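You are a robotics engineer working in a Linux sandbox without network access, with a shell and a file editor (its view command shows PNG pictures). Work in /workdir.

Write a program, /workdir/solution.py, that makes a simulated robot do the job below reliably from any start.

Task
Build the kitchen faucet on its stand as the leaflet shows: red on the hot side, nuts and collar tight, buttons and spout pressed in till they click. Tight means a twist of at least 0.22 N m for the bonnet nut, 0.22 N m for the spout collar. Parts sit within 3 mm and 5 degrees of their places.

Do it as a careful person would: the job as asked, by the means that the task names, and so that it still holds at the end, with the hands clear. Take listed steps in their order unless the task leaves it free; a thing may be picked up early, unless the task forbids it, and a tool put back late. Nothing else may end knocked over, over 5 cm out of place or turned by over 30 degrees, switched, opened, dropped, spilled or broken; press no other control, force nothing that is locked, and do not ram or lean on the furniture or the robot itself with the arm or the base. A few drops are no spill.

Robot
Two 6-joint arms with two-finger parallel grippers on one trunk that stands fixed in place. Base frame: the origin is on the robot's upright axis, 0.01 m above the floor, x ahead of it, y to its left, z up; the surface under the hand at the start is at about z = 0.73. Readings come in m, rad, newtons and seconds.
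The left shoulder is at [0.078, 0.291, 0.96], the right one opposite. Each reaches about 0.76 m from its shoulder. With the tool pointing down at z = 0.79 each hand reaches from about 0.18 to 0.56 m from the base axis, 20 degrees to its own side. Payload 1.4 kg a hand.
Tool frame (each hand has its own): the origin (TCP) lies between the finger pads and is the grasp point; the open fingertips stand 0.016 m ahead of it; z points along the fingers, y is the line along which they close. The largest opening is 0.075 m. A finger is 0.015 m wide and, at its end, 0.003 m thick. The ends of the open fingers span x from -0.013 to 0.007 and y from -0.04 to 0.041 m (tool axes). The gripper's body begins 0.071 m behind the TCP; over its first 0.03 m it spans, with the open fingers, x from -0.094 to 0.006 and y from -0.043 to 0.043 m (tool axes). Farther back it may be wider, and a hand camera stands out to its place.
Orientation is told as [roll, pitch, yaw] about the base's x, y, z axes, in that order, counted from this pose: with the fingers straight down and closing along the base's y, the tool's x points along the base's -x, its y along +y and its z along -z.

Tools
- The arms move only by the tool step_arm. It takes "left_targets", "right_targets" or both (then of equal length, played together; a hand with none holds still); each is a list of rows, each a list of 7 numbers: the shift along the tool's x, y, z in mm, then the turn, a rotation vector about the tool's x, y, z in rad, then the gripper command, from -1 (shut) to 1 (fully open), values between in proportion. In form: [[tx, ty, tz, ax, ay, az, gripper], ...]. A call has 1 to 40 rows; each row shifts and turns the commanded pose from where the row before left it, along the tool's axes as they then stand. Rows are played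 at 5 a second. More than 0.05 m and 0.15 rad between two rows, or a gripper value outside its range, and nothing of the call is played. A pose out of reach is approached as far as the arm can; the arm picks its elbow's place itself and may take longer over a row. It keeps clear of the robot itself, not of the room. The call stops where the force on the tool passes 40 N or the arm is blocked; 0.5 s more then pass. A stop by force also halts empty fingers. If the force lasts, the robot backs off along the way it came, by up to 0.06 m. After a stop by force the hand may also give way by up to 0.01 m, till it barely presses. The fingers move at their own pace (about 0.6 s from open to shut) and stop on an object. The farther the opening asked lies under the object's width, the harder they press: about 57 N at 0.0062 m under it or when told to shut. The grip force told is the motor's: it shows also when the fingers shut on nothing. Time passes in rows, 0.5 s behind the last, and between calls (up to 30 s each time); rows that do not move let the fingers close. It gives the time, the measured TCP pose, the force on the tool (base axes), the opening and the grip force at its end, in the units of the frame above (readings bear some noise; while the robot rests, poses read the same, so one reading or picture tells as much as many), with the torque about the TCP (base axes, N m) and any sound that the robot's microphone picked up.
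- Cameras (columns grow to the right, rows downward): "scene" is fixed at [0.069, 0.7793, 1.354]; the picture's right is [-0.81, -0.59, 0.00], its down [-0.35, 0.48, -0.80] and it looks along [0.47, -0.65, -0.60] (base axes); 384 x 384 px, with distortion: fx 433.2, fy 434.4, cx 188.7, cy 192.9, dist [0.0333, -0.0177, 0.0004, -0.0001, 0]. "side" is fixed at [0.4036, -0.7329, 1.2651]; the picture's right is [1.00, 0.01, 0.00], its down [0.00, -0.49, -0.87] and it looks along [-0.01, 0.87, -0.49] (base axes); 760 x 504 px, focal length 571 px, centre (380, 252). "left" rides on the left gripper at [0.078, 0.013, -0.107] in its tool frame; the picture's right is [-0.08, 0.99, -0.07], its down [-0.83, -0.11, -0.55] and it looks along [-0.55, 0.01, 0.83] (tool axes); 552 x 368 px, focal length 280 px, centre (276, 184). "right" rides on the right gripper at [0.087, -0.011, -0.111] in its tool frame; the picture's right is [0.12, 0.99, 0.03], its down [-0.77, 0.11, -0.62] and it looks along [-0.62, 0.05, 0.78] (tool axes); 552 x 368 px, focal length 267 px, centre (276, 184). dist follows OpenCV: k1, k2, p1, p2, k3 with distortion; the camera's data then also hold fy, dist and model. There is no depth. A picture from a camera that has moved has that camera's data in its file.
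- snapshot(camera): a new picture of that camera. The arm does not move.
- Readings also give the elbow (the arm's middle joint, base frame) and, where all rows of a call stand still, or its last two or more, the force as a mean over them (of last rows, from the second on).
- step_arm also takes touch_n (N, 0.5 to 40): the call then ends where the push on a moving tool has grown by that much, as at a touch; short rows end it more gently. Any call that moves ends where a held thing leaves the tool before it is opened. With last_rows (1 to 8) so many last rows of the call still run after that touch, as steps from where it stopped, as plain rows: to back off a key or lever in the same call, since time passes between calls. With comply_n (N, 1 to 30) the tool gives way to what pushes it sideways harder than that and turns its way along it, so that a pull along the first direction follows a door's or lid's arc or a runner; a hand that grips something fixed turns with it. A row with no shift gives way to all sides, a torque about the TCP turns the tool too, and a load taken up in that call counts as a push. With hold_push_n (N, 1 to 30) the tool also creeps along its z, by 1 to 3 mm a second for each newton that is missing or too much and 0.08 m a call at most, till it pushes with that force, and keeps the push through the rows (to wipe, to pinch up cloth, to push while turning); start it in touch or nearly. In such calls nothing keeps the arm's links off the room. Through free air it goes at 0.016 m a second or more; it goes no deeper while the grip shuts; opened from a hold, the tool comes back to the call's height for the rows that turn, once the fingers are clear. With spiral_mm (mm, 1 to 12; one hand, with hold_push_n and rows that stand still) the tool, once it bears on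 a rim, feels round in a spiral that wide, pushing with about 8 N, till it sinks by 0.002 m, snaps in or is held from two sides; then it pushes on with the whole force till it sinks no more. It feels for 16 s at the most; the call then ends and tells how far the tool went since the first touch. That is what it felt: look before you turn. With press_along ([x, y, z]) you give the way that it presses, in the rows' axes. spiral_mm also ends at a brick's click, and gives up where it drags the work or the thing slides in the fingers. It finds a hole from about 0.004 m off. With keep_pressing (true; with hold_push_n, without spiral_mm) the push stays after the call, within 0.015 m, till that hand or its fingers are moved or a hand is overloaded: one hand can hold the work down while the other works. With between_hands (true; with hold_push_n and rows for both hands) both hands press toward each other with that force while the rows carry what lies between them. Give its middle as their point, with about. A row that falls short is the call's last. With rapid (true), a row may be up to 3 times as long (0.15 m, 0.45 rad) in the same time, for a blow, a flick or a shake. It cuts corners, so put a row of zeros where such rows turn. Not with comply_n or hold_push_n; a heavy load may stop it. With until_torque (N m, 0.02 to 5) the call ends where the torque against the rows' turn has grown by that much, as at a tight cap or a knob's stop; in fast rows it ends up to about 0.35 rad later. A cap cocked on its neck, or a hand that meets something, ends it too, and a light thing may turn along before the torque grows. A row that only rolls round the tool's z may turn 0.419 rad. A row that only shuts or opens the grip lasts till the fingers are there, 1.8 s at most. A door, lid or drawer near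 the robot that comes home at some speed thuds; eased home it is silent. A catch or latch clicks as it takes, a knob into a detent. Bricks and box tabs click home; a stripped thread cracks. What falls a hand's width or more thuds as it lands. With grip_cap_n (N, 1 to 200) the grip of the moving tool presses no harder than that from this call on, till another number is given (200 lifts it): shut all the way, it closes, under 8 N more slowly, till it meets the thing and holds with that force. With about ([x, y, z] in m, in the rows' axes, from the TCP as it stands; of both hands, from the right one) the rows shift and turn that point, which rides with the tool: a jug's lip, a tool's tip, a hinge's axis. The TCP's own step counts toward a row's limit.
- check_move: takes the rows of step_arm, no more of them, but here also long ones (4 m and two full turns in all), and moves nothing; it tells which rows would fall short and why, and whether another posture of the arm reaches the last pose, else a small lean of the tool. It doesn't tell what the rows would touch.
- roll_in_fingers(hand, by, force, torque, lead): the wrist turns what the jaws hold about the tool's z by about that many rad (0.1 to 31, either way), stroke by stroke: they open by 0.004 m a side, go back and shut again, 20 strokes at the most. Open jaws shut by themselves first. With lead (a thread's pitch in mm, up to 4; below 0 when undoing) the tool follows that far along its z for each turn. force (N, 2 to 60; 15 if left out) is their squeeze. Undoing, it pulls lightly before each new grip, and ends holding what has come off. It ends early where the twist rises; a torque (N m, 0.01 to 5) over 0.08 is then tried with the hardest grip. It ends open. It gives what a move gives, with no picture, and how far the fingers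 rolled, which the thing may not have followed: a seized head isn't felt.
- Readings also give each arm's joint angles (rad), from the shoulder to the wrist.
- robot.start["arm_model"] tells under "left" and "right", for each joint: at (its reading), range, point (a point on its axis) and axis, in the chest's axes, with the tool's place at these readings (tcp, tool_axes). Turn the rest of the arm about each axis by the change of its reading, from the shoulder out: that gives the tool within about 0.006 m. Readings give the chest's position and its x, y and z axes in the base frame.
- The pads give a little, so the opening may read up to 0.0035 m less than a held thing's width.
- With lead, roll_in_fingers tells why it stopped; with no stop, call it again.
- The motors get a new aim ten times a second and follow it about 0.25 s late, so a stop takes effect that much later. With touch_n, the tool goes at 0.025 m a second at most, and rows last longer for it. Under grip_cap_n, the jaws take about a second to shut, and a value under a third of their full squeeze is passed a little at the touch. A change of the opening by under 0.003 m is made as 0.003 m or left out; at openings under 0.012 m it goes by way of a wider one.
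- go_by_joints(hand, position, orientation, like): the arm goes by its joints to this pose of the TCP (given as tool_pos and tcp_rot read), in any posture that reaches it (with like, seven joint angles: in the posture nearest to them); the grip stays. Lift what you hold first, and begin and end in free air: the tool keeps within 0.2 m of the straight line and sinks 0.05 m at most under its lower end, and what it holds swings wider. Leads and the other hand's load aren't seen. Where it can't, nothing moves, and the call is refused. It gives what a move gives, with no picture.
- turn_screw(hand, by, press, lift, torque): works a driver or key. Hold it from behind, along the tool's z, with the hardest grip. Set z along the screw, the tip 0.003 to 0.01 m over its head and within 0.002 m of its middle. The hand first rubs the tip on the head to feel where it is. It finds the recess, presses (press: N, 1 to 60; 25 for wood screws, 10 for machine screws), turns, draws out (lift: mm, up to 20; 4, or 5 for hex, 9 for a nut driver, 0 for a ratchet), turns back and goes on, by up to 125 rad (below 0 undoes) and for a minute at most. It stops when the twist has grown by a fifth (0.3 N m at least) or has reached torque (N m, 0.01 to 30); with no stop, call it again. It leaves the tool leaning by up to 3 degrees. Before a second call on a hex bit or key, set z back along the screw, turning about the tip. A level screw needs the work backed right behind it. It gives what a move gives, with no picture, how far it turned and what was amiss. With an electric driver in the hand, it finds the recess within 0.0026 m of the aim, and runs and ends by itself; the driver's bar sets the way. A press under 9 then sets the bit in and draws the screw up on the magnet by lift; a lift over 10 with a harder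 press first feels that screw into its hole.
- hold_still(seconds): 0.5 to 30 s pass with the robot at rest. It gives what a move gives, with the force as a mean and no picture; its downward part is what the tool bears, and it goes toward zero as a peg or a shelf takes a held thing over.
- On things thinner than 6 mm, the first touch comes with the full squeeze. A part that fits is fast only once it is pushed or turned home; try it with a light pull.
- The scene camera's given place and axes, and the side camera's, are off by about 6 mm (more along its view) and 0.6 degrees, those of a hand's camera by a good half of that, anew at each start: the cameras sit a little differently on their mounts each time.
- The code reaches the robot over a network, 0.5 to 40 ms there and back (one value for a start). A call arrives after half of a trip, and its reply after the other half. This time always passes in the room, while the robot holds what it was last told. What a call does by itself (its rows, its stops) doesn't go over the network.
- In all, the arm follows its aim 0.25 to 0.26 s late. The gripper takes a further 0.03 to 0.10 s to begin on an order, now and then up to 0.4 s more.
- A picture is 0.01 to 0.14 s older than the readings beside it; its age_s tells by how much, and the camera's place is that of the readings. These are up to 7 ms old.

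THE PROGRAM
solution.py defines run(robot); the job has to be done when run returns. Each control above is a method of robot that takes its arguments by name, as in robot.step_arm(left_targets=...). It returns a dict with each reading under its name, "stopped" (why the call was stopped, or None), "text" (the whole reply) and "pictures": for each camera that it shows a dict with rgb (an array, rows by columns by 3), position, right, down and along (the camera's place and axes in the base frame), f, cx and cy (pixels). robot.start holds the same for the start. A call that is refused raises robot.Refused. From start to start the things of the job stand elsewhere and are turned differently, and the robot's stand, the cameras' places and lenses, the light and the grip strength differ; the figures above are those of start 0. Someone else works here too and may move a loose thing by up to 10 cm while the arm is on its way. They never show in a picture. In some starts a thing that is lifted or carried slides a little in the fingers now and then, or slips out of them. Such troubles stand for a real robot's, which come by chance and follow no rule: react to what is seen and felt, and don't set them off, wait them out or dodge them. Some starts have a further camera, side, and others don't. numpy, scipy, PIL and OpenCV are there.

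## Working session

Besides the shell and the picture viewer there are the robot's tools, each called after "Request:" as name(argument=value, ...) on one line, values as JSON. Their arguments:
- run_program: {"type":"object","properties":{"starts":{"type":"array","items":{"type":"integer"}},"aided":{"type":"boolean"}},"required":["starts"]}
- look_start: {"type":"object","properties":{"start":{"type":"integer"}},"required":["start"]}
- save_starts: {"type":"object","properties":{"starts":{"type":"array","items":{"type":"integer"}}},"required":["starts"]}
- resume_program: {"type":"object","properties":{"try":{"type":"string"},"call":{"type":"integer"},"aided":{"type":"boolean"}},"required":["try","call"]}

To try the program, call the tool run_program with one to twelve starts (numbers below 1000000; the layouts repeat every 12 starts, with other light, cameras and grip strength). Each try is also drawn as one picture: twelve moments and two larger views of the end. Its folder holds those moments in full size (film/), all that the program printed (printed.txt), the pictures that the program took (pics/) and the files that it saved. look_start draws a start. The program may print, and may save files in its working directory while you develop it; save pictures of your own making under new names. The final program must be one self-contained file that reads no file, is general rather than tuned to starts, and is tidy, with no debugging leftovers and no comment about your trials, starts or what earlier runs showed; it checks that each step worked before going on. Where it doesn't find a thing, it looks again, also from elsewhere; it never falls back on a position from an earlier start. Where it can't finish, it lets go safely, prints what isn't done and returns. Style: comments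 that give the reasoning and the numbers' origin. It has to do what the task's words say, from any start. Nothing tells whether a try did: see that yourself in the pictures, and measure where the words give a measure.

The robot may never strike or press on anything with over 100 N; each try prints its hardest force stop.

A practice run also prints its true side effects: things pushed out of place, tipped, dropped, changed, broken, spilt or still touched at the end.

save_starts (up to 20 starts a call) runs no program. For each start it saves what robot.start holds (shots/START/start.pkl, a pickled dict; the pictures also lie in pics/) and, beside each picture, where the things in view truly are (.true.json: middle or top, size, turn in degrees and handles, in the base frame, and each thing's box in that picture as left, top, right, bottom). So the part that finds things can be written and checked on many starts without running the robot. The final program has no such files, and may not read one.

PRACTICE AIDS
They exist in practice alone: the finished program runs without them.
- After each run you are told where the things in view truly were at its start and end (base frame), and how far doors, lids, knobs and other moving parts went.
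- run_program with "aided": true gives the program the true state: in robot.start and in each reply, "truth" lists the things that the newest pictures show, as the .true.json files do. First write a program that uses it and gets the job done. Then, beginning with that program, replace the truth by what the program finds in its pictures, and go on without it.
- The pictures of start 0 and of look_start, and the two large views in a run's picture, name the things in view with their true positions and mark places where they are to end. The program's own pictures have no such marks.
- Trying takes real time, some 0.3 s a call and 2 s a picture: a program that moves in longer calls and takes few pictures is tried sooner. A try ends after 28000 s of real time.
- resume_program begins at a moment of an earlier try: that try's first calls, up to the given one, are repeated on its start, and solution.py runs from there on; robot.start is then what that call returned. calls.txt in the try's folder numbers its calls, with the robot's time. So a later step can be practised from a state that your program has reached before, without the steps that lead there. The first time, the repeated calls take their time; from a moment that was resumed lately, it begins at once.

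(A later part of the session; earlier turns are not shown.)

```bash
cd /workdir && cat src/00_head.py src/10_kin.py src/20_arm.py
```

```text
"""Builds the kitchen faucet on its stand."""
from contextlib import suppress
from copy import copy
from functools import cache, cached_property
from itertools import combinations, product
from operator import itemgetter

import cv2
import numpy as np
from scipy import ndimage, sparse
from scipy.sparse.csgraph import connected_components
from scipy.spatial import ConvexHull
from scipy.spatial.distance import cdist
from scipy.spatial.transform import Rotation

MM = 0.001
FIRST = itemgetter(0)
UP = np.array([0.0, 0.0, 1.0])


class Trouble(Exception):
    """A step did not work; the text says what was seen or felt."""


# ---------------------------------------------------------------------------------------------
# Poses (4 x 4 matrices, singly or stacked) and the arm's kinematics
# ---------------------------------------------------------------------------------------------

def pose(shift=(0, 0, 0), turn=(0, 0, 0)):
    T = np.eye(4)
    T[:3, :3] = cv2.Rodrigues(np.array(turn, float))[0]
    T[:3, 3] = shift
    return T


def spin(axis, angle):
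    """Turns about the x (0), y (1) or z (2) axis, one for each angle."""
    angle = np.asarray(angle, float)
    T = np.zeros(angle.shape + (4, 4))
    a, b = (axis + 1) % 3, (axis + 2) % 3
    T[..., axis, axis] = T[..., 3, 3] = 1
    T[..., a, a] = T[..., b, b] = np.cos(angle)
    T[..., b, a] = np.sin(angle)
    T[..., a, b] = -np.sin(angle)
    return T


def inv(T):
    return np.linalg.inv(T)


def apply(T, points):
    return np.asarray(points) @ T[:3, :3].T + T[:3, 3]


def norm(v):
    return np.linalg.norm(v, axis=-1)


def unit(v):
    return v / np.maximum(norm(v), 1e-12)[..., None]


def wrap(angle, period=2 * np.pi):
    return (angle + period / 2) % period - period / 2


def rotvec(R):
    return Rotation.from_matrix(R).as_rotvec()


def yaw_of(T):
    return np.arctan2(T[1, 0] - T[0, 1], T[0, 0] + T[1, 1])


def lean_of(T):
    return np.arccos(np.clip(T[2, 2], -1, 1))


def gap(A, B):
    """Shift and turn, in the outer frame's axes, that bring pose A to pose B."""
    return np.r_[B[:3, 3] - A[:3, 3], rotvec(B[:3, :3] @ A[:3, :3].T)]


def moved(T, step):
    """The inverse of gap: pose T shifted, and turned about its own origin."""
    out = pose(T[:3, 3] + step[:3], step[3:] if len(step) > 3 else (0, 0, 0))
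    out[:3, :3] = out[:3, :3] @ T[:3, :3]
    return out


# The chain below is robot.start["arm_model"] brought to the posture with the upper arm upright,
# the forearm ahead and the fingers down. Angles are counted from there, alike for both arms.
FINGERS_DOWN = np.diag([-1.0, 1.0, -1.0, 1.0])
JOINT_AXES = (2, 1, 1, 1, 0, 2)
LINKS = np.array([[20, 0, 0], [0, 0, 264], [245, 0, 60], [0, 0, -74], [0, 0, 0],
                  [-44, 0, -166.3]]) * MM
JOINTS = [0, 1, 3, 4, 5, 6]  # the third of the seven readings is a blank
JOINT_ZERO = np.array([0, 0, 1, 1, 1, 0]) * np.pi / 2
JOINT_SIGN = {"left": np.array([-1, 1, 1, 1, 1, 1]), "right": np.array([1, 1, 1, 1, -1, -1])}


def chain(base, q):
    """The frames of the six joints, then that of the tool."""
    T, frames = base, []
    for i in range(6):
        T = T @ spin(JOINT_AXES[i], q[..., i])
        frames.append(T)
        T = T @ pose(LINKS[i])
    return frames + [T @ FINGERS_DOWN]


def forward(base, q):
    return chain(base, q)[-1]


def jacobian(base, q, point=None):
    """Shift of a point on the hand (the TCP if left out) and turn, per turn of each joint."""
    frames = chain(base, q)
    point = frames[-1][:3, 3] if point is None else point
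    axes = np.array([F[:3, a] for F, a in zip(frames, JOINT_AXES)])
    levers = point - np.array([F[:3, 3] for F in frames[:6]])
    return np.vstack([np.cross(axes, levers).T, axes.T])


def bend_of(q):
    """How far the elbow is from straight."""
    return q[..., 2] + np.arctan2(LINKS[2, 0], LINKS[2, 2])


def inverse(base, T):
    """Joint angles (elbow up) for tool poses; NaN where the arm is too short.

    The last two axes meet in a point that lies in the arm's upright plane, which gives a
    closed form."""
    T = inv(base) @ T
    M = (T @ FINGERS_DOWN)[..., :3, :3]
    wrist = T[..., :3, 3] - M @ LINKS[5]
    q1 = np.arctan2(wrist[..., 1], wrist[..., 0])
    N = spin(2, -q1)[..., :3, :3] @ M
    pitch = np.arctan2(N[..., 0, 2], N[..., 2, 2])
    q5 = -np.arcsin(np.clip(N[..., 1, 2], -1, 1))
    q6 = np.arctan2(N[..., 1, 0], N[..., 1, 1])
    out = np.hypot(wrist[..., 0], wrist[..., 1]) - LINKS[0, 0] - LINKS[3, 2] * np.sin(pitch)
    up = wrist[..., 2] - LINKS[3, 2] * np.cos(pitch)
    upper, fore = norm(LINKS[1]), norm(LINKS[2])
    with np.errstate(invalid="ignore"):
        bend = np.arccos((out ** 2 + up ** 2 - upper ** 2 - fore ** 2) / (2 * upper * fore))
    q2 = np.arctan2(out, up) - np.arctan2(fore * np.sin(bend), upper + fore * np.cos(bend))
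    q3 = bend - np.arctan2(LINKS[2, 0], LINKS[2, 2])
    return np.stack([q1, q2, q3, pitch - q2 - q3, q5, q6], axis=-1)


# ---------------------------------------------------------------------------------------------
# One soft arm
# ---------------------------------------------------------------------------------------------

# Measured on this kind of arm, joint by joint from the shoulder out.
FRICTION = np.array([7, 20, 16, 13, 13, 13]) * 1e-3  # rad by which a joint trails its aim
BREAKAWAY = FRICTION * [1.5, 1.8, 1.3, 1.5, 1.5, 1.5]  # rad of lead that starts it in one row
SCATTER = np.array([1.7, 2.5, 5, 2.2, 1.5, 2]) * 1e-3  # rad by which a nudge misses
STIFFNESS = np.array([80, 80, 80, 10, 10, 10.0])     # N m per rad between aim and motor
WINDUP = np.array([0.06, 0.06, 0.06, 0.12, 0.16, 0.16])  # gear twist per rad of that lag
BACKLASH = np.array([2.3, 0, 0, 0, 0, 0]) * 1e-3     # play that gravity does not take up
WRIST_SAG = 0.010     # rad by which the wrist gives when the hand is held out level
SHOULDER_SAG = 0.012  # rad per metre that the wrist stands out from the shoulder
FOOT_LEAN = np.array([0, -0.015])  # rad by which an arm's foot mostly leans back
OPENING = 0.075


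def sag(q):
    pitch = q[1] + q[2] + q[3]
    out = LINKS[1, 2] * np.sin(q[1]) + LINKS[2, 0] * np.cos(q[1] + q[2])
    return np.array([0, SHOULDER_SAG * out, 0, -WRIST_SAG * np.sin(pitch),
                     -0.7 * WRIST_SAG * np.sin(q[4]) * np.cos(pitch), 0])


class Arm:
    """Keeps the motors' aim, the readings and the calibration of one arm.

    The aim is worked out joint by joint, so that friction can be allowed for and a push is
    a pure force; step_arm gets the tool poses that belong to those joint angles."""

    def __init__(self, robot, side):
        self.robot, self.side = robot, side
        model = robot.start["arm_model"][side]
        self.foot = np.array(robot.start["chest position"]) + [*model["point"][0][:2], 0]
        ends = (np.array(model["range"])[JOINTS].T - JOINT_ZERO) * JOINT_SIGN[side]
        self.low, self.high = ends.min(axis=0), ends.max(axis=0)
        self.errors = np.zeros(11)  # six joints' offsets, the foot's lean (2) and shift (3)
        self.mount = None           # the camera's pose in the tool frame
        self.load = self.hold = None  # the thing in the fingers, and its pose in the tool frame
        self.grip = None              # the grip in which it was taken
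        self.jaws, self.load_width, self.clicks = 1.0, 0.0, 0
        self.kicks, self.trim = np.array([-BREAKAWAY, BREAKAWAY]), np.zeros(6)
        self.parking = np.array([0.9 if side == "left" else -0.9, 0, 0, -0.15, 0, 0])
        self.read(robot.start)
        self.aim, self.aim_known = self.motors.copy(), False

    def read(self, reply):
        """Takes in a reply's readings."""
        self.reply = reply
        side = self.side
        self.motors = (np.array(reply[side + "_joint angles"])[JOINTS] - JOINT_ZERO) \
            * JOINT_SIGN[side]
        self.told = pose(reply[side + "_tool_pos"],
                         Rotation.from_euler("xyz", reply[side + "_tcp_rot"]).as_rotvec()) \
            @ FINGERS_DOWN
        self.width = reply[side + "_width"]
        self.force = np.array(reply[side + "_wrist_force"])

    @property
    def offset(self):
        """True joint angles minus their readings."""
        return self.errors[:6]

    @property
    def base(self):
        return pose(self.foot + self.errors[8:], [*self.errors[6:8] + FOOT_LEAN, 0])

    @property
    def q(self):
        """Best estimate of the true joint angles."""
        lag = self.aim - self.motors
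        return (self.motors + self.offset + sag(self.motors) - WINDUP * lag
                - BACKLASH * np.clip(lag / (0.7 * FRICTION), -1, 1))

    @property
    def tool(self):
        return forward(self.base, self.q)

    @property
    def holds(self):
        """Whether the fingers still have the load where they took it."""
        return bool(self.load) and abs(self.width - self.load_width) < 3 * MM

    def motors_for(self, q):
        return q - self.offset - sag(q)

    def slack(self, q):
        """How far (rad) true joint angles stay from the joints' ends and a straight elbow."""
        m = q - self.offset
        least = np.minimum(np.minimum(m - self.low, self.high - m).min(axis=-1), bend_of(q) - 0.3)
        return np.nan_to_num(least, nan=-1.0)

    def play(self, aims, **options):
        """Sends motor aims, one a row; more rows where a step would be too long for one."""
        aims = self.spaced(np.clip(aims, self.low + 0.004, self.high - 0.004))
        for first in range(0, len(aims), 40):
            T = forward(self.base, np.array([self.aim, *aims[first:first + 40]]))
            steps = inv(T[:-1]) @ T[1:]
            rows = np.c_[steps[:, :3, 3] / MM, rotvec(steps[:, :3, :3]), [self.jaws] * len(steps)]
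            try:
                reply = self.robot.step_arm(**{self.side + "_targets": rows.tolist()}, **options)
            except self.robot.Refused as refusal:
                raise Trouble(str(refusal)) from refusal
            self.read(reply)
            self.aim = aims[first + len(rows) - 1]
            if self.load and reply["stopped"]:
                self.load.pose = forward(self.base, self.motors + self.offset) @ self.hold
            self.clicks += any(sound in str(reply.get("heard")) for sound in ("snap", "click"))
            if reply["stopped"] or "out of reach" in reply["text"]:
                self.aim, self.aim_known = self.motors.copy(), False  # the command is dropped
                raise Trouble(reply["stopped"] or f"the {self.side} arm fell short")

    def fix_aim(self):
        """Rows go on from the robot's own command, which the coarse readings give only to a
        millimetre. go_by_joints sets it outright; the arm must be in free air."""
        T = forward(pose(self.foot), self.aim) @ FINGERS_DOWN
        like = np.insert(self.aim * JOINT_SIGN[self.side] + JOINT_ZERO, 2, 0)
        with suppress(self.robot.Refused):
            self.read(self.robot.go_by_joints(
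                hand=self.side, position=T[:3, 3].tolist(), like=like.tolist(),
                orientation=Rotation.from_matrix(T[:3, :3]).as_euler("xyz").tolist()))
            self.aim_known = True

    def spaced(self, aims):
        out = [self.aim]
        for aim in aims:
            count = 1
            while self.rows(np.linspace(out[-1], aim, count + 1)).max() > 1:
                count += 1
            out += list(np.linspace(out[-1], aim, count + 1)[1:])
        return out[1:]

    def rows(self, path):
        """The length of each step in rows, which may have 0.05 m and 0.15 rad."""
        T = forward(self.base, path)
        steps = inv(T[:-1]) @ T[1:]
        return np.max([norm(steps[:, :3, 3]) / 0.048, norm(rotvec(steps[:, :3, :3])) / 0.145,
                       np.abs(np.diff(path, axis=0)).max(axis=1) / 0.2], axis=0)

    def effort(self, q, force, point=None):
        """By how much the aims must lead for the hand to give a force (and torque) at a point."""
        return jacobian(self.base, q, point)[:len(force)].T @ force / STIFFNESS

    def rest(self, motors):
        """The aim that leaves the joints in the middle of their friction."""
        if not self.load:
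            return motors + self.trim
        q, (weight, middle) = motors + self.offset, WEIGHTS[self.load.kind]
        point = apply(forward(self.base, q) @ self.hold, np.array(middle) * MM)
        return motors + self.trim + self.effort(q, UP * weight * self.load.size ** 3, point)

    def follow(self, *legs, pace=1.0, lead=0.0, **options):
        """Runs through legs of true joint angles, easing in and out of each, since the arm
        overshoots at a sudden stop. Each aim leads by its joint's friction, and by lead."""
        path = [self.motors]
        for leg in legs:
            leg = np.array([path[-1]] + [self.motors_for(q) for q in leg])
            length = np.r_[0, np.cumsum(self.rows(leg))]
            t = np.linspace(0, 1, int(1.6 * length[-1] / pace) + 5)[1:]
            at = length[-1] * t ** 2 * (6 - 8 * t + 3 * t ** 2)
            path += list(np.column_stack([np.interp(at, length, joint) for joint in leg.T]))
        way, aims = np.zeros(6), []
        for before, motors in zip(path, path[1:]):
            way = np.clip(way + (motors - before) / 0.002, -1, 1)
            aims.append(self.rest(motors) + FRICTION * way + lead)
        self.kicks = (self.kicks + [-BREAKAWAY, BREAKAWAY]) / 2  # they hold for one posture
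        self.play(aims + aims[-1:] * 2 + [self.rest(path[-1]) + lead], **options)

    def line(self, goal):
        """True joint angles along the straight way from here to a tool pose."""
        here = self.tool
        way = gap(here, goal)
        path = inverse(self.base, np.array([moved(here, way * t) for t in np.arange(1, 9) / 8]))
        if self.slack(path).min() < min(self.slack(self.q), 0) - 0.02:
            raise Trouble(f"the {self.side} arm does not reach that far")
        return path

    def nudge(self, change):
        """Moves joints by a few mrad. A steady aim would stick and then jump; short pulses
        past the breakaway let a joint creep up to its goal. What it then lacks or has too
        much corrects the next pulses."""
        goal, used = self.motors + change, np.array([change < 0, change > 0])
        rest = self.rest(goal) + self.kicks.mean(axis=0)
        pulse = np.where(change, self.rest(goal) + (self.kicks * used).sum(axis=0), rest)
        self.play([pulse, rest] * 3)
        lack = goal - self.motors
        stuck = lack * change > 0.9 * change ** 2
        self.kicks += used * np.clip(0.6 * lack + 0.0015 * stuck * np.sign(change), -0.004, 0.004)
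        # Near a straight elbow the robot's own joint aims part from these; a joint that runs
        # off unasked shows by how much.
        self.trim += np.where((change == 0) & (np.abs(lack) > 0.008), lack.clip(-0.02, 0.02), 0)

    def relax(self):
        self.play([self.rest(self.motors)])

    def set_grip(self, width, wait=True, **options):
        self.jaws = float(np.clip(2 * width / OPENING - 1, -1, 1))
        if wait:
            self.play([self.aim], **options)

    def look(self):
        picture = self.robot.snapshot(camera=self.side)["pictures"][self.side]
        return View(picture, self)
```

```bash
cd /workdir && cat src/30_shapes.py src/35_parts.py src/40_view.py
```

```text
# ---------------------------------------------------------------------------------------------
# Shapes: convex solids (for sight lines and clearance) and edges (for fitting to pictures)
# ---------------------------------------------------------------------------------------------

class Solid:
    """The convex hull of some points, kept as planes, with upright holes (x, y, radius)."""

    def __init__(self, points, holes=()):
        self.points, self.holes = np.array(points, float), list(holes)
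        planes = ConvexHull(self.points).equations
        planes = planes[np.unique(planes.round(5), axis=0, return_index=True)[1]]
        self.normals, self.offsets = planes[:, :3].T, planes[:, 3]
        self.middle = self.points.mean(axis=0)
        self.radius = norm(self.points - self.middle).max()

    def distance(self, points):
        """Never more than the true distance; below zero inside."""
        least = (points @ self.normals + self.offsets).max(axis=-1)
        for *middle, radius in self.holes:
            least = np.maximum(least, radius - norm(points[..., :2] - middle))
        return least

    def hides(self, points, eye, swell):
        """Which sight lines from the points to the eye cross the solid, grown by swell."""
        at_point = points @ self.normals + (self.offsets - swell)
        at_eye = eye @ self.normals + (self.offsets - swell)
        with np.errstate(divide="ignore", invalid="ignore"):
            crossing = at_point / (at_point - at_eye)
        enters = np.where(at_point > at_eye, crossing, 0).max(axis=1)
        leaves = np.where(at_point < at_eye, crossing, 1).min(axis=1)
        ends = np.clip([enters, leaves], 0, 1)
        hidden = ends[0] < ends[1]
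        for *middle, radius in self.holes:
            off = norm((points + ends[..., None] * (eye - points))[..., :2] - middle)
            hidden &= off.max(axis=0) > radius - swell
        return hidden

    def placed(self, T):
        return Solid(apply(T, self.points),
                     [(*apply(T, [x, y, 0])[:2], radius) for x, y, radius in self.holes])


def skin_of(corners, spacing):
    """Points all over the hull of some corners."""
    shares = np.array([(a, b, 24 - a - b) for a in range(25) for b in range(25 - a)]) / 24
    points = np.r_[corners, (shares @ corners[ConvexHull(corners).simplices]).reshape(-1, 3)]
    return points[np.unique((points / spacing).round(), axis=0, return_index=True)[1]]


class Shape:
    """A thing's build, given in mm in its own frame (z up from its underside).

    An edge sample is a point, the edge's direction there and a signed radius: with a radius
    it stands for the outline of a round side, which depends on where one looks from."""

    def __init__(self):
        self.solids, self.edges = [], np.zeros((0, 7))
        self.groups = []

    @cached_property
    def radius(self):
        return max(norm(solid.points).max() for solid in self.solids)

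    @cached_property
    def skin(self):
        return np.vstack([skin_of(solid.points, 8 * MM) for solid in self.solids])

    def joined(self, other, T):
        """This shape with another one fixed to it at a pose."""
        both = Shape()
        both.solids = self.solids + [solid.placed(T) for solid in other.solids]
        both.edges = np.r_[self.edges, np.c_[apply(T, other.edges[:, :3]),
                                             other.edges[:, 3:6] @ T[:3, :3].T, other.edges[:, 6]]]
        return both

    def add_edges(self, points, directions, radius=0.0):
        rows = np.zeros((len(points), 7))
        rows[:, :3], rows[:, 3:6], rows[:, 6] = points * MM, directions, radius * MM
        self.edges = np.vstack([self.edges, rows])
        self.groups.append(len(rows))
        return self

    def circle(self, r, z, x=0.0, y=0.0, arc=(0, 2 * np.pi)):
        count = int(r * (arc[1] - arc[0]) / 1.2) + 1
        a = arc[0] + (np.arange(count) + 0.5) / count * (arc[1] - arc[0])
        c, s = np.cos(a), np.sin(a)
        return self.add_edges(np.c_[x + r * c, y + r * s, z + 0 * a], np.c_[-s, c, 0 * a])

    def line(self, a, b, radius=0.0, spacing=1.2):
        a, b = np.array(a, float), np.array(b, float)
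        count = max(int(norm(b - a) / spacing), 3)
        points = np.linspace(a, b, count + 1)[1:-1]
        for r in {radius, -radius}:
            self.add_edges(points, unit(b - a), r)
        return self

    def lines(self, corners, **options):
        for a, b in zip(corners, corners[1:]):
            self.line(a, b, **options)
        return self

    def rectangle(self, x0, x1, y0, y1, z, **options):
        return self.lines([(x0, y0, z), (x1, y0, z), (x1, y1, z), (x0, y1, z), (x0, y0, z)],
                          **options)

    def box(self, x0, x1, y0, y1, z0, z1):
        self.solids.append(Solid([np.array([x, y, z]) * MM for x in (x0, x1)
                                  for y in (y0, y1) for z in (z0, z1)]))
        return self

    def turned(self, profile, x=0.0, y=0.0):
        """A solid of revolution from (radius, height) pairs."""
        a = np.arange(20) * np.pi / 10
        self.solids.append(Solid(np.vstack(
            [np.c_[x + r * np.cos(a), y + r * np.sin(a), z + 0 * a] for r, z in profile]) * MM))
        return self

    def hole(self, r, *heights, y=0.0):
        """A hole through the last solid, with its edges at some heights."""
        self.solids[-1].holes.append((0, y * MM, r * MM))
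        for z in heights:
            self.circle(r, z, y=y)
        return self

    def drum(self, r, z0, z1, x=0.0, y=0.0):
        """An upright cylinder with its outline and its top and bottom edges."""
        self.turned([(r, z0), (r, z1)], x, y).line((x, y, z0), (x, y, z1), r)
        return self.circle(r, z1, x, y).circle(r, z0, x, y)


def hand_solids(width):
    """Corner points of the fingers' convex pieces and of the gripper's body (tool frame)."""
    half = width / 2 / MM - 0.5
    solids = [[(x, side * (half + y), z) for x, thick, z in piece for y in (0, thick)]
              for piece in FINGER_PIECES for side in (-1, 1)]
    solids.append([(x, y, z) for x in (-94, 6.6) for y in (-43, 43) for z in (-70, -101)])
    solids.append([(x, half + y, z) for x in (-94, 6.6) for y in (-36, 24) for z in (-61, -71)])
    return [np.array(points) * MM for points in solids]


# A finger from its tip back, as (tool x, thickness, tool z) in mm, from the hands' own pictures.
FINGER_PIECES = [
    [(6.6, 3, 16), (-3.5, 3, 16), (-17, 5, 1), (6.6, 7.5, -12), (-28, 7.5, -12)],
    [(6.6, 7.5, -12), (-28, 7.5, -12), (6.6, 19, -40), (-52, 19, -40)],
    [(6.6, 19, -40), (-52, 19, -40), (6.6, 25, -52), (-94, 25, -54), (6.6, 25, -63),
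     (-94, 25, -70)],
]


PITCH = 101.6  # mm between the valve bodies
SLAB, RIM = 42.0, 72.0  # mm from the table to the stand's top and to the bodies' rims


def make_shapes():
    """The kit at its largest size, measured in hand-camera pictures from all sides."""
    stand = Shape().box(-60, 60, -155, 155, 0, SLAB).rectangle(-60, 60, -155, 155, SLAB, spacing=3)
    plate = Shape().box(-29, 29, -131, 131, 0, 12)
    for y in (-PITCH, 0, PITCH):
        stand.drum(14.7, SLAB, RIM, y=y).hole(11.4 if y else 10, RIM, y=y)
        plate.hole(15.35, 12, 0, y=y)
    for s in (-1, 1):
        plate.line((29 * s, -120 * s, 12), (29 * s, 120 * s, 12), spacing=3)
        plate.line((19 * s, 131 * s, 12), (-19 * s, 131 * s, 12))
    cartridge = Shape().drum(10, 0, 24).drum(7.2, 24, 40).drum(2.7, 53, 60.5)
    cartridge.box(-4.2, 4.2, -4.2, 4.2, 40, 52).box(-14.3, 14.3, -2.5, 2.5, 19, 24)
    cartridge.rectangle(-4.2, 4.2, -4.2, 4.2, 52)
    for s, z in product((-1, 1), (19, 24)):
        cartridge.lines([(10 * s, -2.5 * s, z), (14.3 * s, -2.5 * s, z), (14.3 * s, 2.5 * s, z),
                         (10 * s, 2.5 * s, z)], spacing=0.8)
    for x, y in product((-4.2, 4.2), repeat=2):
        cartridge.line((x, y, 40), (x, y, 52))
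    nut = Shape().drum(19.1, 0, 18).circle(7.7, 18)
    collar = Shape().drum(21.4, 0, 19.3).turned([(21.4, 19.3), (17.8, 26)])
    collar.circle(17.8, 26).circle(10.2, 26)
    bell = Shape().turned([(25.7, 0), (24.2, 29), (20.8, 33)])
    bell.circle(25.7, 0).circle(24.2, 29).circle(20.8, 33).circle(8.1, 33)
    bell.line((0, 0, 0), (0, 0, 14), 25.3).line((0, 0, 14), (0, 0, 28), 24.6)
    lever = Shape().drum(19, 0, 9).turned([(19, 9), (16.9, 15.7)]).circle(16.9, 15.7)
    lever.rectangle(-4.55, 4.55, -4.55, 4.55, 15.7).box(15, 69, -6, 6, 5, 12.5)
    lever.lines([(20, -5, 13.3), (68, -5, 13.3), (68, 5, 13.3), (20, 5, 13.3)])
    lever.line((20, 0, 9), (67, 0, 9), 7.2)
    button = Shape().drum(10.9, 0, 9).turned([(10.9, 9), (8, 11)])
    spout = Shape().drum(14, 27, 30).drum(11, 90, 105, x=-110).turned([(9.7, 0), (9.7, 113)])
    a = np.linspace(0, np.pi, 13)
    spout.lines(np.r_[[(0, 0, 35)], np.c_[55 * np.cos(a) - 55, 0 * a, 113 + 55 * np.sin(a)]],
                radius=9.7)
    ring = np.c_[np.cos(2 * a), np.sin(2 * a)] * 9.7
    for ends in zip(a, a[1:]):
        spout.solids.append(Solid(np.array([((55 + out) * np.cos(b) - 55, y, 113 + (55 + out)
                                             * np.sin(b)) for b in ends for out, y in ring]) * MM))
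    block = Shape().turned([(42, 0), (42, 26)])  # a square one at any turn
    strip = Shape().box(-25, 25, -57, 57, 0, 9).rectangle(-25, 25, -57, 57, 9, spacing=2)
    strip.circle(10.7, 9, y=-30).circle(10.7, 9, y=30)
    rest = Shape().box(-35, 35, -57, -45, 0, 12).box(-35, 35, 45, 57, 0, 12).box(-6, 6, -45, 45, 0, 6)
    fingers = Shape()
    for s in (-1, 1):
        fingers.lines([(x, s * y, z) for x, y, z in [
            (-42, 38.4, -29.5), (-16.5, 37.1, 0.8), (-3.5, 36.9, 14), (6.6, 37, 13.8),
            (6.6, 39.5, 14.1), (6.6, 44.3, -12.4), (6.6, 60.1, -50.5)]], spacing=0.8)
    return dict(stand=stand, plate=plate, cartridge=cartridge, nut=nut, collar=collar, bell=bell,
                lever=lever, button=button, spout=spout, block=block, strip=strip, rest=rest,
                fingers=fingers)


SHAPES = make_shapes()


# Each part's weight (N) and where it acts (mm).
WEIGHTS = {"plate": (1.5, (0, 0, 6)), "cartridge": (0.3, (0, 0, 20)), "nut": (0.3, (0, 0, 9)),
           "collar": (0.4, (0, 0, 12)), "bell": (0.4, (0, 0, 18)), "lever": (0.5, (12, 0, 8)),
           "button": (0.0, (0, 0, 5)), "spout": (2.0, (-35, 0, 105))}

# ---------------------------------------------------------------------------------------------
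# Pictures
# ---------------------------------------------------------------------------------------------

class View:
    """A hand camera's picture with the camera's pose (columns: right, down, along)."""

    def __init__(self, picture, arm):
        self.rgb = np.ascontiguousarray(picture["rgb"])
        self.f = picture["f"]
        self.centre = np.array([picture["cx"], picture["cy"]]) - 0.5  # in pixel indices
        if arm.mount is None:
            axes = np.column_stack([picture["right"], picture["down"], picture["along"]])
            arm.mount = inv(arm.told) @ pose(picture["position"], rotvec(axes))
        self.arm, self.readings, self.width = arm, arm.q - arm.offset, arm.width
        self.errors = np.zeros(6)  # of these very readings, as far as they are known
        self.place_camera()

    def place_camera(self):
        self.q = self.readings + self.arm.offset + self.errors
        self.pose = forward(self.arm.base, self.q) @ self.arm.mount

    @property
    def eye(self):
        return self.pose[:3, 3]

    @property
    def tool(self):
        return self.pose @ inv(self.arm.mount)

    def project(self, points):
        local = (points - self.eye) @ self.pose[:3, :3]
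        return local[..., :2] / np.maximum(local[..., 2:], 0.01) * self.f + self.centre

    def rays(self, pixels):
        """Sight lines in the camera's own axes."""
        return unit(np.c_[(pixels - self.centre) / self.f, np.ones(len(pixels))])

    def uncovered(self, solids):
        """1 where none of the solids, given by their corners, is in the picture."""
        bare = np.ones(self.rgb.shape[:2], np.uint8)
        for corners in solids:
            if ((corners - self.eye) @ self.pose[:3, 2]).min() > 0.01:
                outline = self.project(corners).round().astype(np.int32)
                cv2.fillConvexPoly(bare, cv2.convexHull(outline), 0)
        return bare

    @cached_property
    def free(self):
        """1 where the picture is not covered by the hand itself."""
        free = self.uncovered([apply(self.tool, corners) for corners in hand_solids(self.width)])
        return cv2.erode(free, np.ones((5, 5), np.uint8), borderValue=0)

    def shows(self, points):
        column, row = self.project(points).round().astype(int).T
        rows, columns = self.free.shape
        return self.free[row.clip(0, rows - 1), column.clip(0, columns - 1)] > 0

    @cached_property
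    def marks(self):
        """SIFT features: their sight lines, their looks and roughly where they meet the table."""
        keys, looks = cv2.SIFT_create(1200, contrastThreshold=0.008).detectAndCompute(
            cv2.cvtColor(self.rgb, cv2.COLOR_RGB2GRAY), self.free)
        if len(keys) < 20:
            return None
        rays = self.rays(np.array([k.pt for k in keys]) - 0.25)  # SIFT reports 1/4 px too much
        down = rays @ self.pose[:3, :3].T
        spots = self.eye + down * ((TABLE - self.eye[2]) / np.minimum(down[:, 2:], -0.15))
        return rays, np.sqrt(looks / looks.sum(axis=1, keepdims=True)), spots[:, :2]

    @cached_property
    def tones(self):
        """Log colours, whose differences are alike in light and shade."""
        return cv2.GaussianBlur(np.log(self.rgb.astype(np.float32) + 60), (0, 0), 0.6)

    def weighted(self, known):
        """The tones with a fourth channel: how well each pixel shows the table. What lies on
        the outline of a known thing is most likely that thing."""
        rows, columns = np.indices(self.free.shape)
        steep = -self.rays(np.c_[columns.ravel(), rows.ravel()]) @ self.pose[2, :3]
        bare = self.uncovered([apply(thing.pose, solid.points * thing.size)
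                               for thing in known for solid in thing.shape.solids])
        weight = np.maximum(steep - 0.3, 0).reshape(rows.shape) ** 2 * self.free * (0.1 + bare)
        return np.dstack([self.tones, weight.astype(np.float32)])

    @cached_property
    def gradients(self):
        return [cv2.Scharr(self.tones, -1, dx, 1 - dx, scale=1 / 32) for dx in (1, 0)]

    def slopes(self, pixels):
        pixels = pixels.astype(np.float32)
        return np.concatenate([cv2.remap(g, pixels, None, cv2.INTER_CUBIC)
                               for g in self.gradients], axis=-1)
```

```bash
cd /workdir && cat src/50_fit.py src/55_calib.py
```

```text
# ---------------------------------------------------------------------------------------------
# Fitting a shape's edges to pictures
# ---------------------------------------------------------------------------------------------

class Thing:
    """A shape at a pose and size."""

    def __init__(self, kind, at, size, colour=None):
        self.kind, self.pose, self.size, self.colour = kind, at, size, colour
        self.shape, self.name = SHAPES[kind], (kind, colour)

    def __str__(self):
        return f"{self.colour} {self.kind}" if self.colour else self.kind

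    @property
    def place(self):
        return self.pose[:3, 3]

    def at(self, T):
        twin = copy(self)
        twin.pose = T
        return twin

    def carrying(self, other):
        """A thing made of this one and another, as they stand."""
        both, T = self.at(self.pose), inv(self.pose) @ other.pose
        both.shape = self.shape.joined(other.shape, pose(T[:3, 3] / self.size, rotvec(T[:3, :3])))
        return both

    def local(self, points):
        return (points - self.place) @ self.pose[:3, :3] / self.size

    def point(self, x, y, z):
        return apply(self.pose, np.array([x, y, z]) * MM * self.size)

    def distance(self, points, far=0.03):
        """Clearance of each point from the thing, up to far."""
        points, least = self.local(points), np.full(points.shape[:-1], far / self.size)
        for solid in self.shape.solids:
            near = norm(points - solid.middle) < solid.radius + least
            least[near] = np.minimum(least[near], solid.distance(points[near]))
        return least * self.size

    def hides(self, points, eye, swell):
        points, eye = self.local(points), self.local(eye)
        hidden, lines = np.zeros(len(points), bool), unit(points - eye)
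        for solid in self.shape.solids:
            to = solid.middle - eye
            near = ~hidden & (to @ to - (lines @ to) ** 2 < (solid.radius + 2 * abs(swell)) ** 2)
            if near.any():
                hidden[near] = solid.hides(points[near], eye, swell)
        return hidden


class Sighting:
    """Those edges of a thing that a view can see, past the hand and the other things."""

    def __init__(self, thing, view, others=()):
        self.thing, self.view = thing, view
        edges, eye = thing.shape.edges, thing.local(view.eye)
        self.index = np.arange(len(edges))[::max(1, int(norm(eye) / 0.17))]
        edges = edges[self.index]
        along, radius = edges[:, 3:6], edges[:, 6:]
        toward = eye - edges[:, :3]
        toward -= along * (toward * along).sum(axis=1, keepdims=True)
        share = np.minimum(np.abs(radius) / (norm(toward)[:, None] + 1e-9), 1)
        toward = unit(toward)
        points = edges[:, :3] + np.abs(radius) * share * toward \
            + radius * np.sqrt(1 - share ** 2) * np.cross(along, toward)
        world = apply(thing.pose, points * thing.size)
        seen = (share[:, 0] < 0.6) & view.shows(world)
        for other in (thing, *[o for o in others if o is not thing]):
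            if seen.any():
                swell = (-0.3 if other is thing else 0.8) * MM
                seen[seen] = ~other.hides(world[seen], view.eye, swell)
        self.points, self.along, self.most = points[seen], along[seen], len(seen)
        self.index = self.index[seen]

    def __len__(self):
        return len(self.points)

    def outline(self):
        """The samples in the room and in the picture, with the edges' normals there."""
        world = apply(self.thing.pose, self.points * self.thing.size)
        pixels = self.view.project(world)
        ahead = self.view.project(world + self.along @ self.thing.pose[:3, :3].T * 1e-4)
        return world, pixels, unit(ahead - pixels) @ [[0, 1], [-1, 0]]

    def profiles(self, pixels, normals, steps):
        """Across each edge: the slope that way, and how well the picture's edge lines up."""
        slope = self.view.slopes(pixels[:, None] + normals[:, None] * steps[:, None])
        nx, ny = normals.T[..., None, None]
        across = norm(slope[..., :3] * nx + slope[..., 3:] * ny)
        return across, (across / (norm(slope) + 1e-9)) ** 6

    def peaks(self, pixels, normals, reach):
        """For each sample, the offset (px) of the likeliest edge across it, and its merit."""
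        steps = np.arange(-int(3 * reach) - 2, int(3 * reach) + 3) * PROFILE_STEP
        across, lined_up = self.profiles(pixels, normals, steps)
        before, here, after = across[:, :-2], across[:, 1:-1], across[:, 2:]
        offset = steps[1:-1] + PROFILE_STEP / 2 * (before - after) \
            / np.minimum(before - 2 * here + after, -1e-9)
        merit = np.where((here >= before) & (here > after), here / (here + EDGE_CONTRAST)
                         * lined_up[:, 1:-1] / (1 + (offset / reach) ** 2), 0)
        best = np.arange(len(pixels)), merit.argmax(axis=1)
        return np.where(merit[best] > 0, offset[best], 0), merit[best]

    def merit(self, reach=1.0):
        """Near 0 on bare wood, 0.5 and more where the edges are there."""
        return self.peaks(*self.outline()[1:], reach)[1] if len(self) else np.zeros(0)

    def pulls(self, world, pixels, normals):
        """How far (px) each edge moves with the thing's shift, turn and growth."""
        view, lever = self.view, world - self.thing.place
        depth = (world - view.eye) @ view.pose[:3, 2]
        pull = np.c_[normals * view.f, -(normals * (pixels - view.centre)).sum(axis=1)]
        pull = pull @ view.pose[:3, :3].T / depth[:, None]
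        return np.c_[pull, np.cross(lever, pull), (lever * pull).sum(axis=1)]

    def equations(self, reach):
        """Normal equations for the thing's shift, turn and growth."""
        if not len(self):
            return np.zeros((7, 7)), np.zeros(7)
        outline = self.outline()
        offset, merit = self.peaks(*outline[1:], reach)
        J, weight = self.pulls(*outline), (merit / (0.7 * reach)) ** 2
        return J.T @ (J * weight[:, None]), J.T @ (offset * weight)


EDGE_CONTRAST = 0.02  # slope of log brightness per pixel at which an edge counts half
PROFILE_STEP = 0.6    # px


def spread(sideways, height, lean, yaw):
    """The covariance of a pose that may well be off by so many mm and degrees."""
    return np.diag(np.r_[np.array([sideways, sideways, height]) * MM,
                         np.radians([lean, lean, yaw])] ** 2)


def search(sightings, covariance):
    """The step, from a grid over all likely ones, that lays most edges on slopes."""
    sightings = [(s, s.outline()) for s in sightings if len(s) > 5]
    if not sightings:
        return np.zeros(6)
    root = np.linalg.cholesky(covariance)
    J = np.vstack([s.pulls(*outline)[:, :6] for s, outline in sightings]) @ root
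    sizes, ways = np.linalg.svd(J / np.sqrt(len(J)), full_matrices=False)[1:]
    mesh = 0.6  # px by which the edges move from one trial to the next
    while np.prod(2 * np.floor(2.6 * sizes / mesh) + 1) > 4000:
        mesh *= 1.1
    trials = np.array(list(product(*[np.arange(-n, n + 1) * mesh / max(size, 1e-9) for size in sizes
                                     for n in [int(2.6 * size / mesh)]]))) @ ways
    trials = trials[norm(trials) < 3]
    some = np.arange(0, len(J), 1 + len(J) // 700)
    at = (trials @ J[some].T / PROFILE_STEP).round().astype(int)
    far = np.abs(at).max() + 2
    across, lined_up = np.concatenate(
        [s.profiles(*outline[1:], np.arange(-far, far + 1) * PROFILE_STEP)
         for s, outline in sightings], axis=1)
    merit = ndimage.gaussian_filter1d(across / (across + 2 * EDGE_CONTRAST) * lined_up, mesh)
    score = merit[some, at + far].mean(axis=1) * (1 - 0.012 * norm(trials) ** 2)
    return root @ trials[score.argmax()]


def merit_of(sightings, reach=1.0):
    return np.concatenate([s.merit(reach) for s in sightings] + [np.zeros(5)]).mean()


def fit(thing, views, covariance, others=()):
    """Moves a thing onto its edges in the views; returns the merit of the fit."""
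    expected, prior = thing.pose, inv(covariance)
    thing.pose = moved(expected, search([Sighting(thing, v, others) for v in views], covariance))
    sightings = [Sighting(thing, view, others) for view in views]
    for reach in (2, 1.5, 1, 1, 0.8):
        H, g = prior.copy(), prior @ gap(thing.pose, expected)
        for sighting in sightings:
            dH, dg = sighting.equations(reach)
            H, g = H + dH[:6, :6], g + dg[:6]
        thing.pose = moved(thing.pose, np.linalg.solve(H, g))
    return merit_of(sightings)


def carried(lever):
    """Takes a shift and turn at one point to those at a point that far from it."""
    K = np.eye(6)
    K[:3, 3:] = -np.cross(np.eye(3), lever)
    return K


# ---------------------------------------------------------------------------------------------
# Calibration: the readings are degrees off, the parts' clearances are half a millimetre
# ---------------------------------------------------------------------------------------------

ARM_DOUBT = np.array([10, 15, 15, 50, 50, 50, 8, 15, 12, 6, 4]) * 1e-3  # rad and m: Arm.errors
READING_DOUBT = np.array([1.5, 1.0, 1.0, 1.3, 1.3, 1.5]) * 1e-3   # rad, one coarse reading
TABLE = 0.735  # the table's height as the task gives it, to within about 0.01 m


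def find_mount(arm, views):
    """Finds where the camera sits from the open fingers in its pictures."""
    fingers, seen = Thing("fingers", np.eye(4), 1.0), [copy(view) for view in views]
    for view in seen:
        view.pose, view.free = arm.mount, np.pad(np.ones_like(view.free)[2:-2, 2:-2], 2)
    K = carried(-arm.mount[:3, 3])
    if fit(fingers, seen, K @ spread(3, 4, 0.2, 0.2) @ K.T) < 0.4:
        raise Trouble(f"the {arm.side} camera does not show its fingers")
    arm.mount = inv(fingers.pose) @ arm.mount


def matched_rays(views, old=0):
    """Sight lines to the same spot from two views, not both among the first old ones:
    (view, ray, other view, ray) arrays."""
    pairs = []
    for i, j in combinations([k for k, view in enumerate(views) if view.marks], 2):
        if j < old:
            continue
        (ray_a, mark_a, spot_a), (ray_b, mark_b, spot_b) = views[i].marks, views[j].marks
        # Six degrees of error in both views part the two spots by less than 0.12 m.
        near = cdist(spot_a, spot_b) < 0.12
        if near.any(axis=1).sum() < 30:
            continue
        unlike = np.where(near, 1 - mark_a @ mark_b.T, 0.3)
        best = unlike.argmin(axis=1)
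        first, second = np.partition(unlike, 1, axis=1)[:, :2].T
        mutual = unlike.argmin(axis=0)[best] == np.arange(len(best))
        a = np.flatnonzero(mutual & (first < 0.6 * second) & (first < 0.1))
        if len(a) < 14:
            continue
        A, B = ray_a[a], ray_b[best[a]]
        agree = cv2.findHomography(A[:, :2] / A[:, 2:], B[:, :2] / B[:, 2:], cv2.RANSAC, 0.03)[1]
        if agree is not None and agree.sum() >= 12:
            keep = np.flatnonzero(agree)[:: 1 + int(agree.sum()) // 120]
            pairs.append((np.full(len(keep), i), A[keep], np.full(len(keep), j), B[keep]))
    if not pairs:
        raise Trouble("the pictures of the table have nothing in common")
    return [np.concatenate(column) for column in zip(*pairs)]


class Adjustment:
    """Least squares over the joints' offsets, each view's own small error and further unknowns."""

    def __init__(self, arms, views, further=()):
        self.arms, self.views = arms, views
        self.starts = np.cumsum([0] + [len(each.errors) for each in arms + views])
        self.first = self.starts[-1]  # index of the first further unknown
        self.doubt = np.r_[np.tile(ARM_DOUBT, len(arms)), np.tile(READING_DOUBT, len(views)),
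                           further]

    def link(self, k):
        """The shift and turn of the k-th view's camera with each unknown."""
        view, link = self.views[k], np.zeros((6, len(self.doubt)))
        arm, own = self.starts[[self.arms.index(view.arm), len(self.arms) + k]]
        link[:, arm:arm + 6] = link[:, own:own + 6] = jacobian(view.arm.base, view.q, view.eye)
        link[:, arm + 6:arm + 8] = carried(view.eye - view.arm.foot)[:, 3:5]
        link[:3, arm + 8:arm + 11] = np.eye(3)
        return link

    def step(self, H, g, settled=0):
        """Solves normal equations for all but the first settled unknowns and moves the cameras;
        returns the further unknowns' step."""
        so_far, step = np.zeros((2, len(g)))
        so_far[:self.first] = np.concatenate([each.errors for each in self.arms + self.views])
        H, g = H + np.diag(self.doubt ** -2), g - so_far / self.doubt ** 2
        step[settled:] = np.linalg.solve(H[settled:, settled:], g[settled:])
        for each, change in zip(self.arms + self.views, np.split(step, self.starts[1:])):
            each.errors = each.errors + change
        for view in self.views:
            view.place_camera()
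        return step[self.first:]

    def meeting(self, rays, allowed):
        """Normal equations that make matched sight lines meet, to within allowed pixels."""
        first, ray_a, second, ray_b = rays
        poses, allowed = np.array([view.pose for view in self.views]), allowed / self.views[0].f
        a = np.einsum("nij,nj->ni", poses[first, :3, :3], ray_a)
        b = np.einsum("nij,nj->ni", poses[second, :3, :3], ray_b)
        between = poses[second, :3, 3] - poses[first, :3, 3]
        length = norm(np.cross(between, a + b)) / 2
        miss = (between * np.cross(a, b)).sum(axis=1) / length
        weight = 1 / (1 + (miss / (2 * allowed)) ** 2) / (1.5 * allowed)
        slopes = np.c_[-np.cross(a, b), np.cross(a, np.cross(b, between)), np.cross(a, b),
                       np.cross(b, np.cross(between, a))] * (weight / length)[:, None]
        at = np.c_[6 * first[:, None] + np.arange(6), 6 * second[:, None] + np.arange(6)]
        J = sparse.csr_matrix((slopes.ravel(), at.ravel(), np.arange(len(at) + 1) * 12),
                              shape=(len(at), 6 * len(poses)))
        link = np.vstack([self.link(k) for k in range(len(poses))])
        return link.T @ ((J.T @ J) @ link), -link.T @ (J.T @ (miss * weight))


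def calibrate(arms, views, rays):
    """A first calibration, from the wood's grain and whatever else two views share."""
    adjustment = Adjustment(arms, views)
    for allowed in np.r_[np.geomspace(25, 0.7, 14), [0.7] * 3]:
        adjustment.step(*adjustment.meeting(rays, allowed))


def register(arms, old, new):
    """Makes new views agree with calibrated ones."""
    rays, adjustment = matched_rays(old + new, len(old)), Adjustment(arms, old + new)
    settled = adjustment.starts[len(arms) + len(old)]
    adjustment.doubt[settled:] *= 3
    for allowed in (8, 5, 3, 2, 1.3, 1, 0.7, 0.7):
        adjustment.step(*adjustment.meeting(rays, allowed), settled)
```

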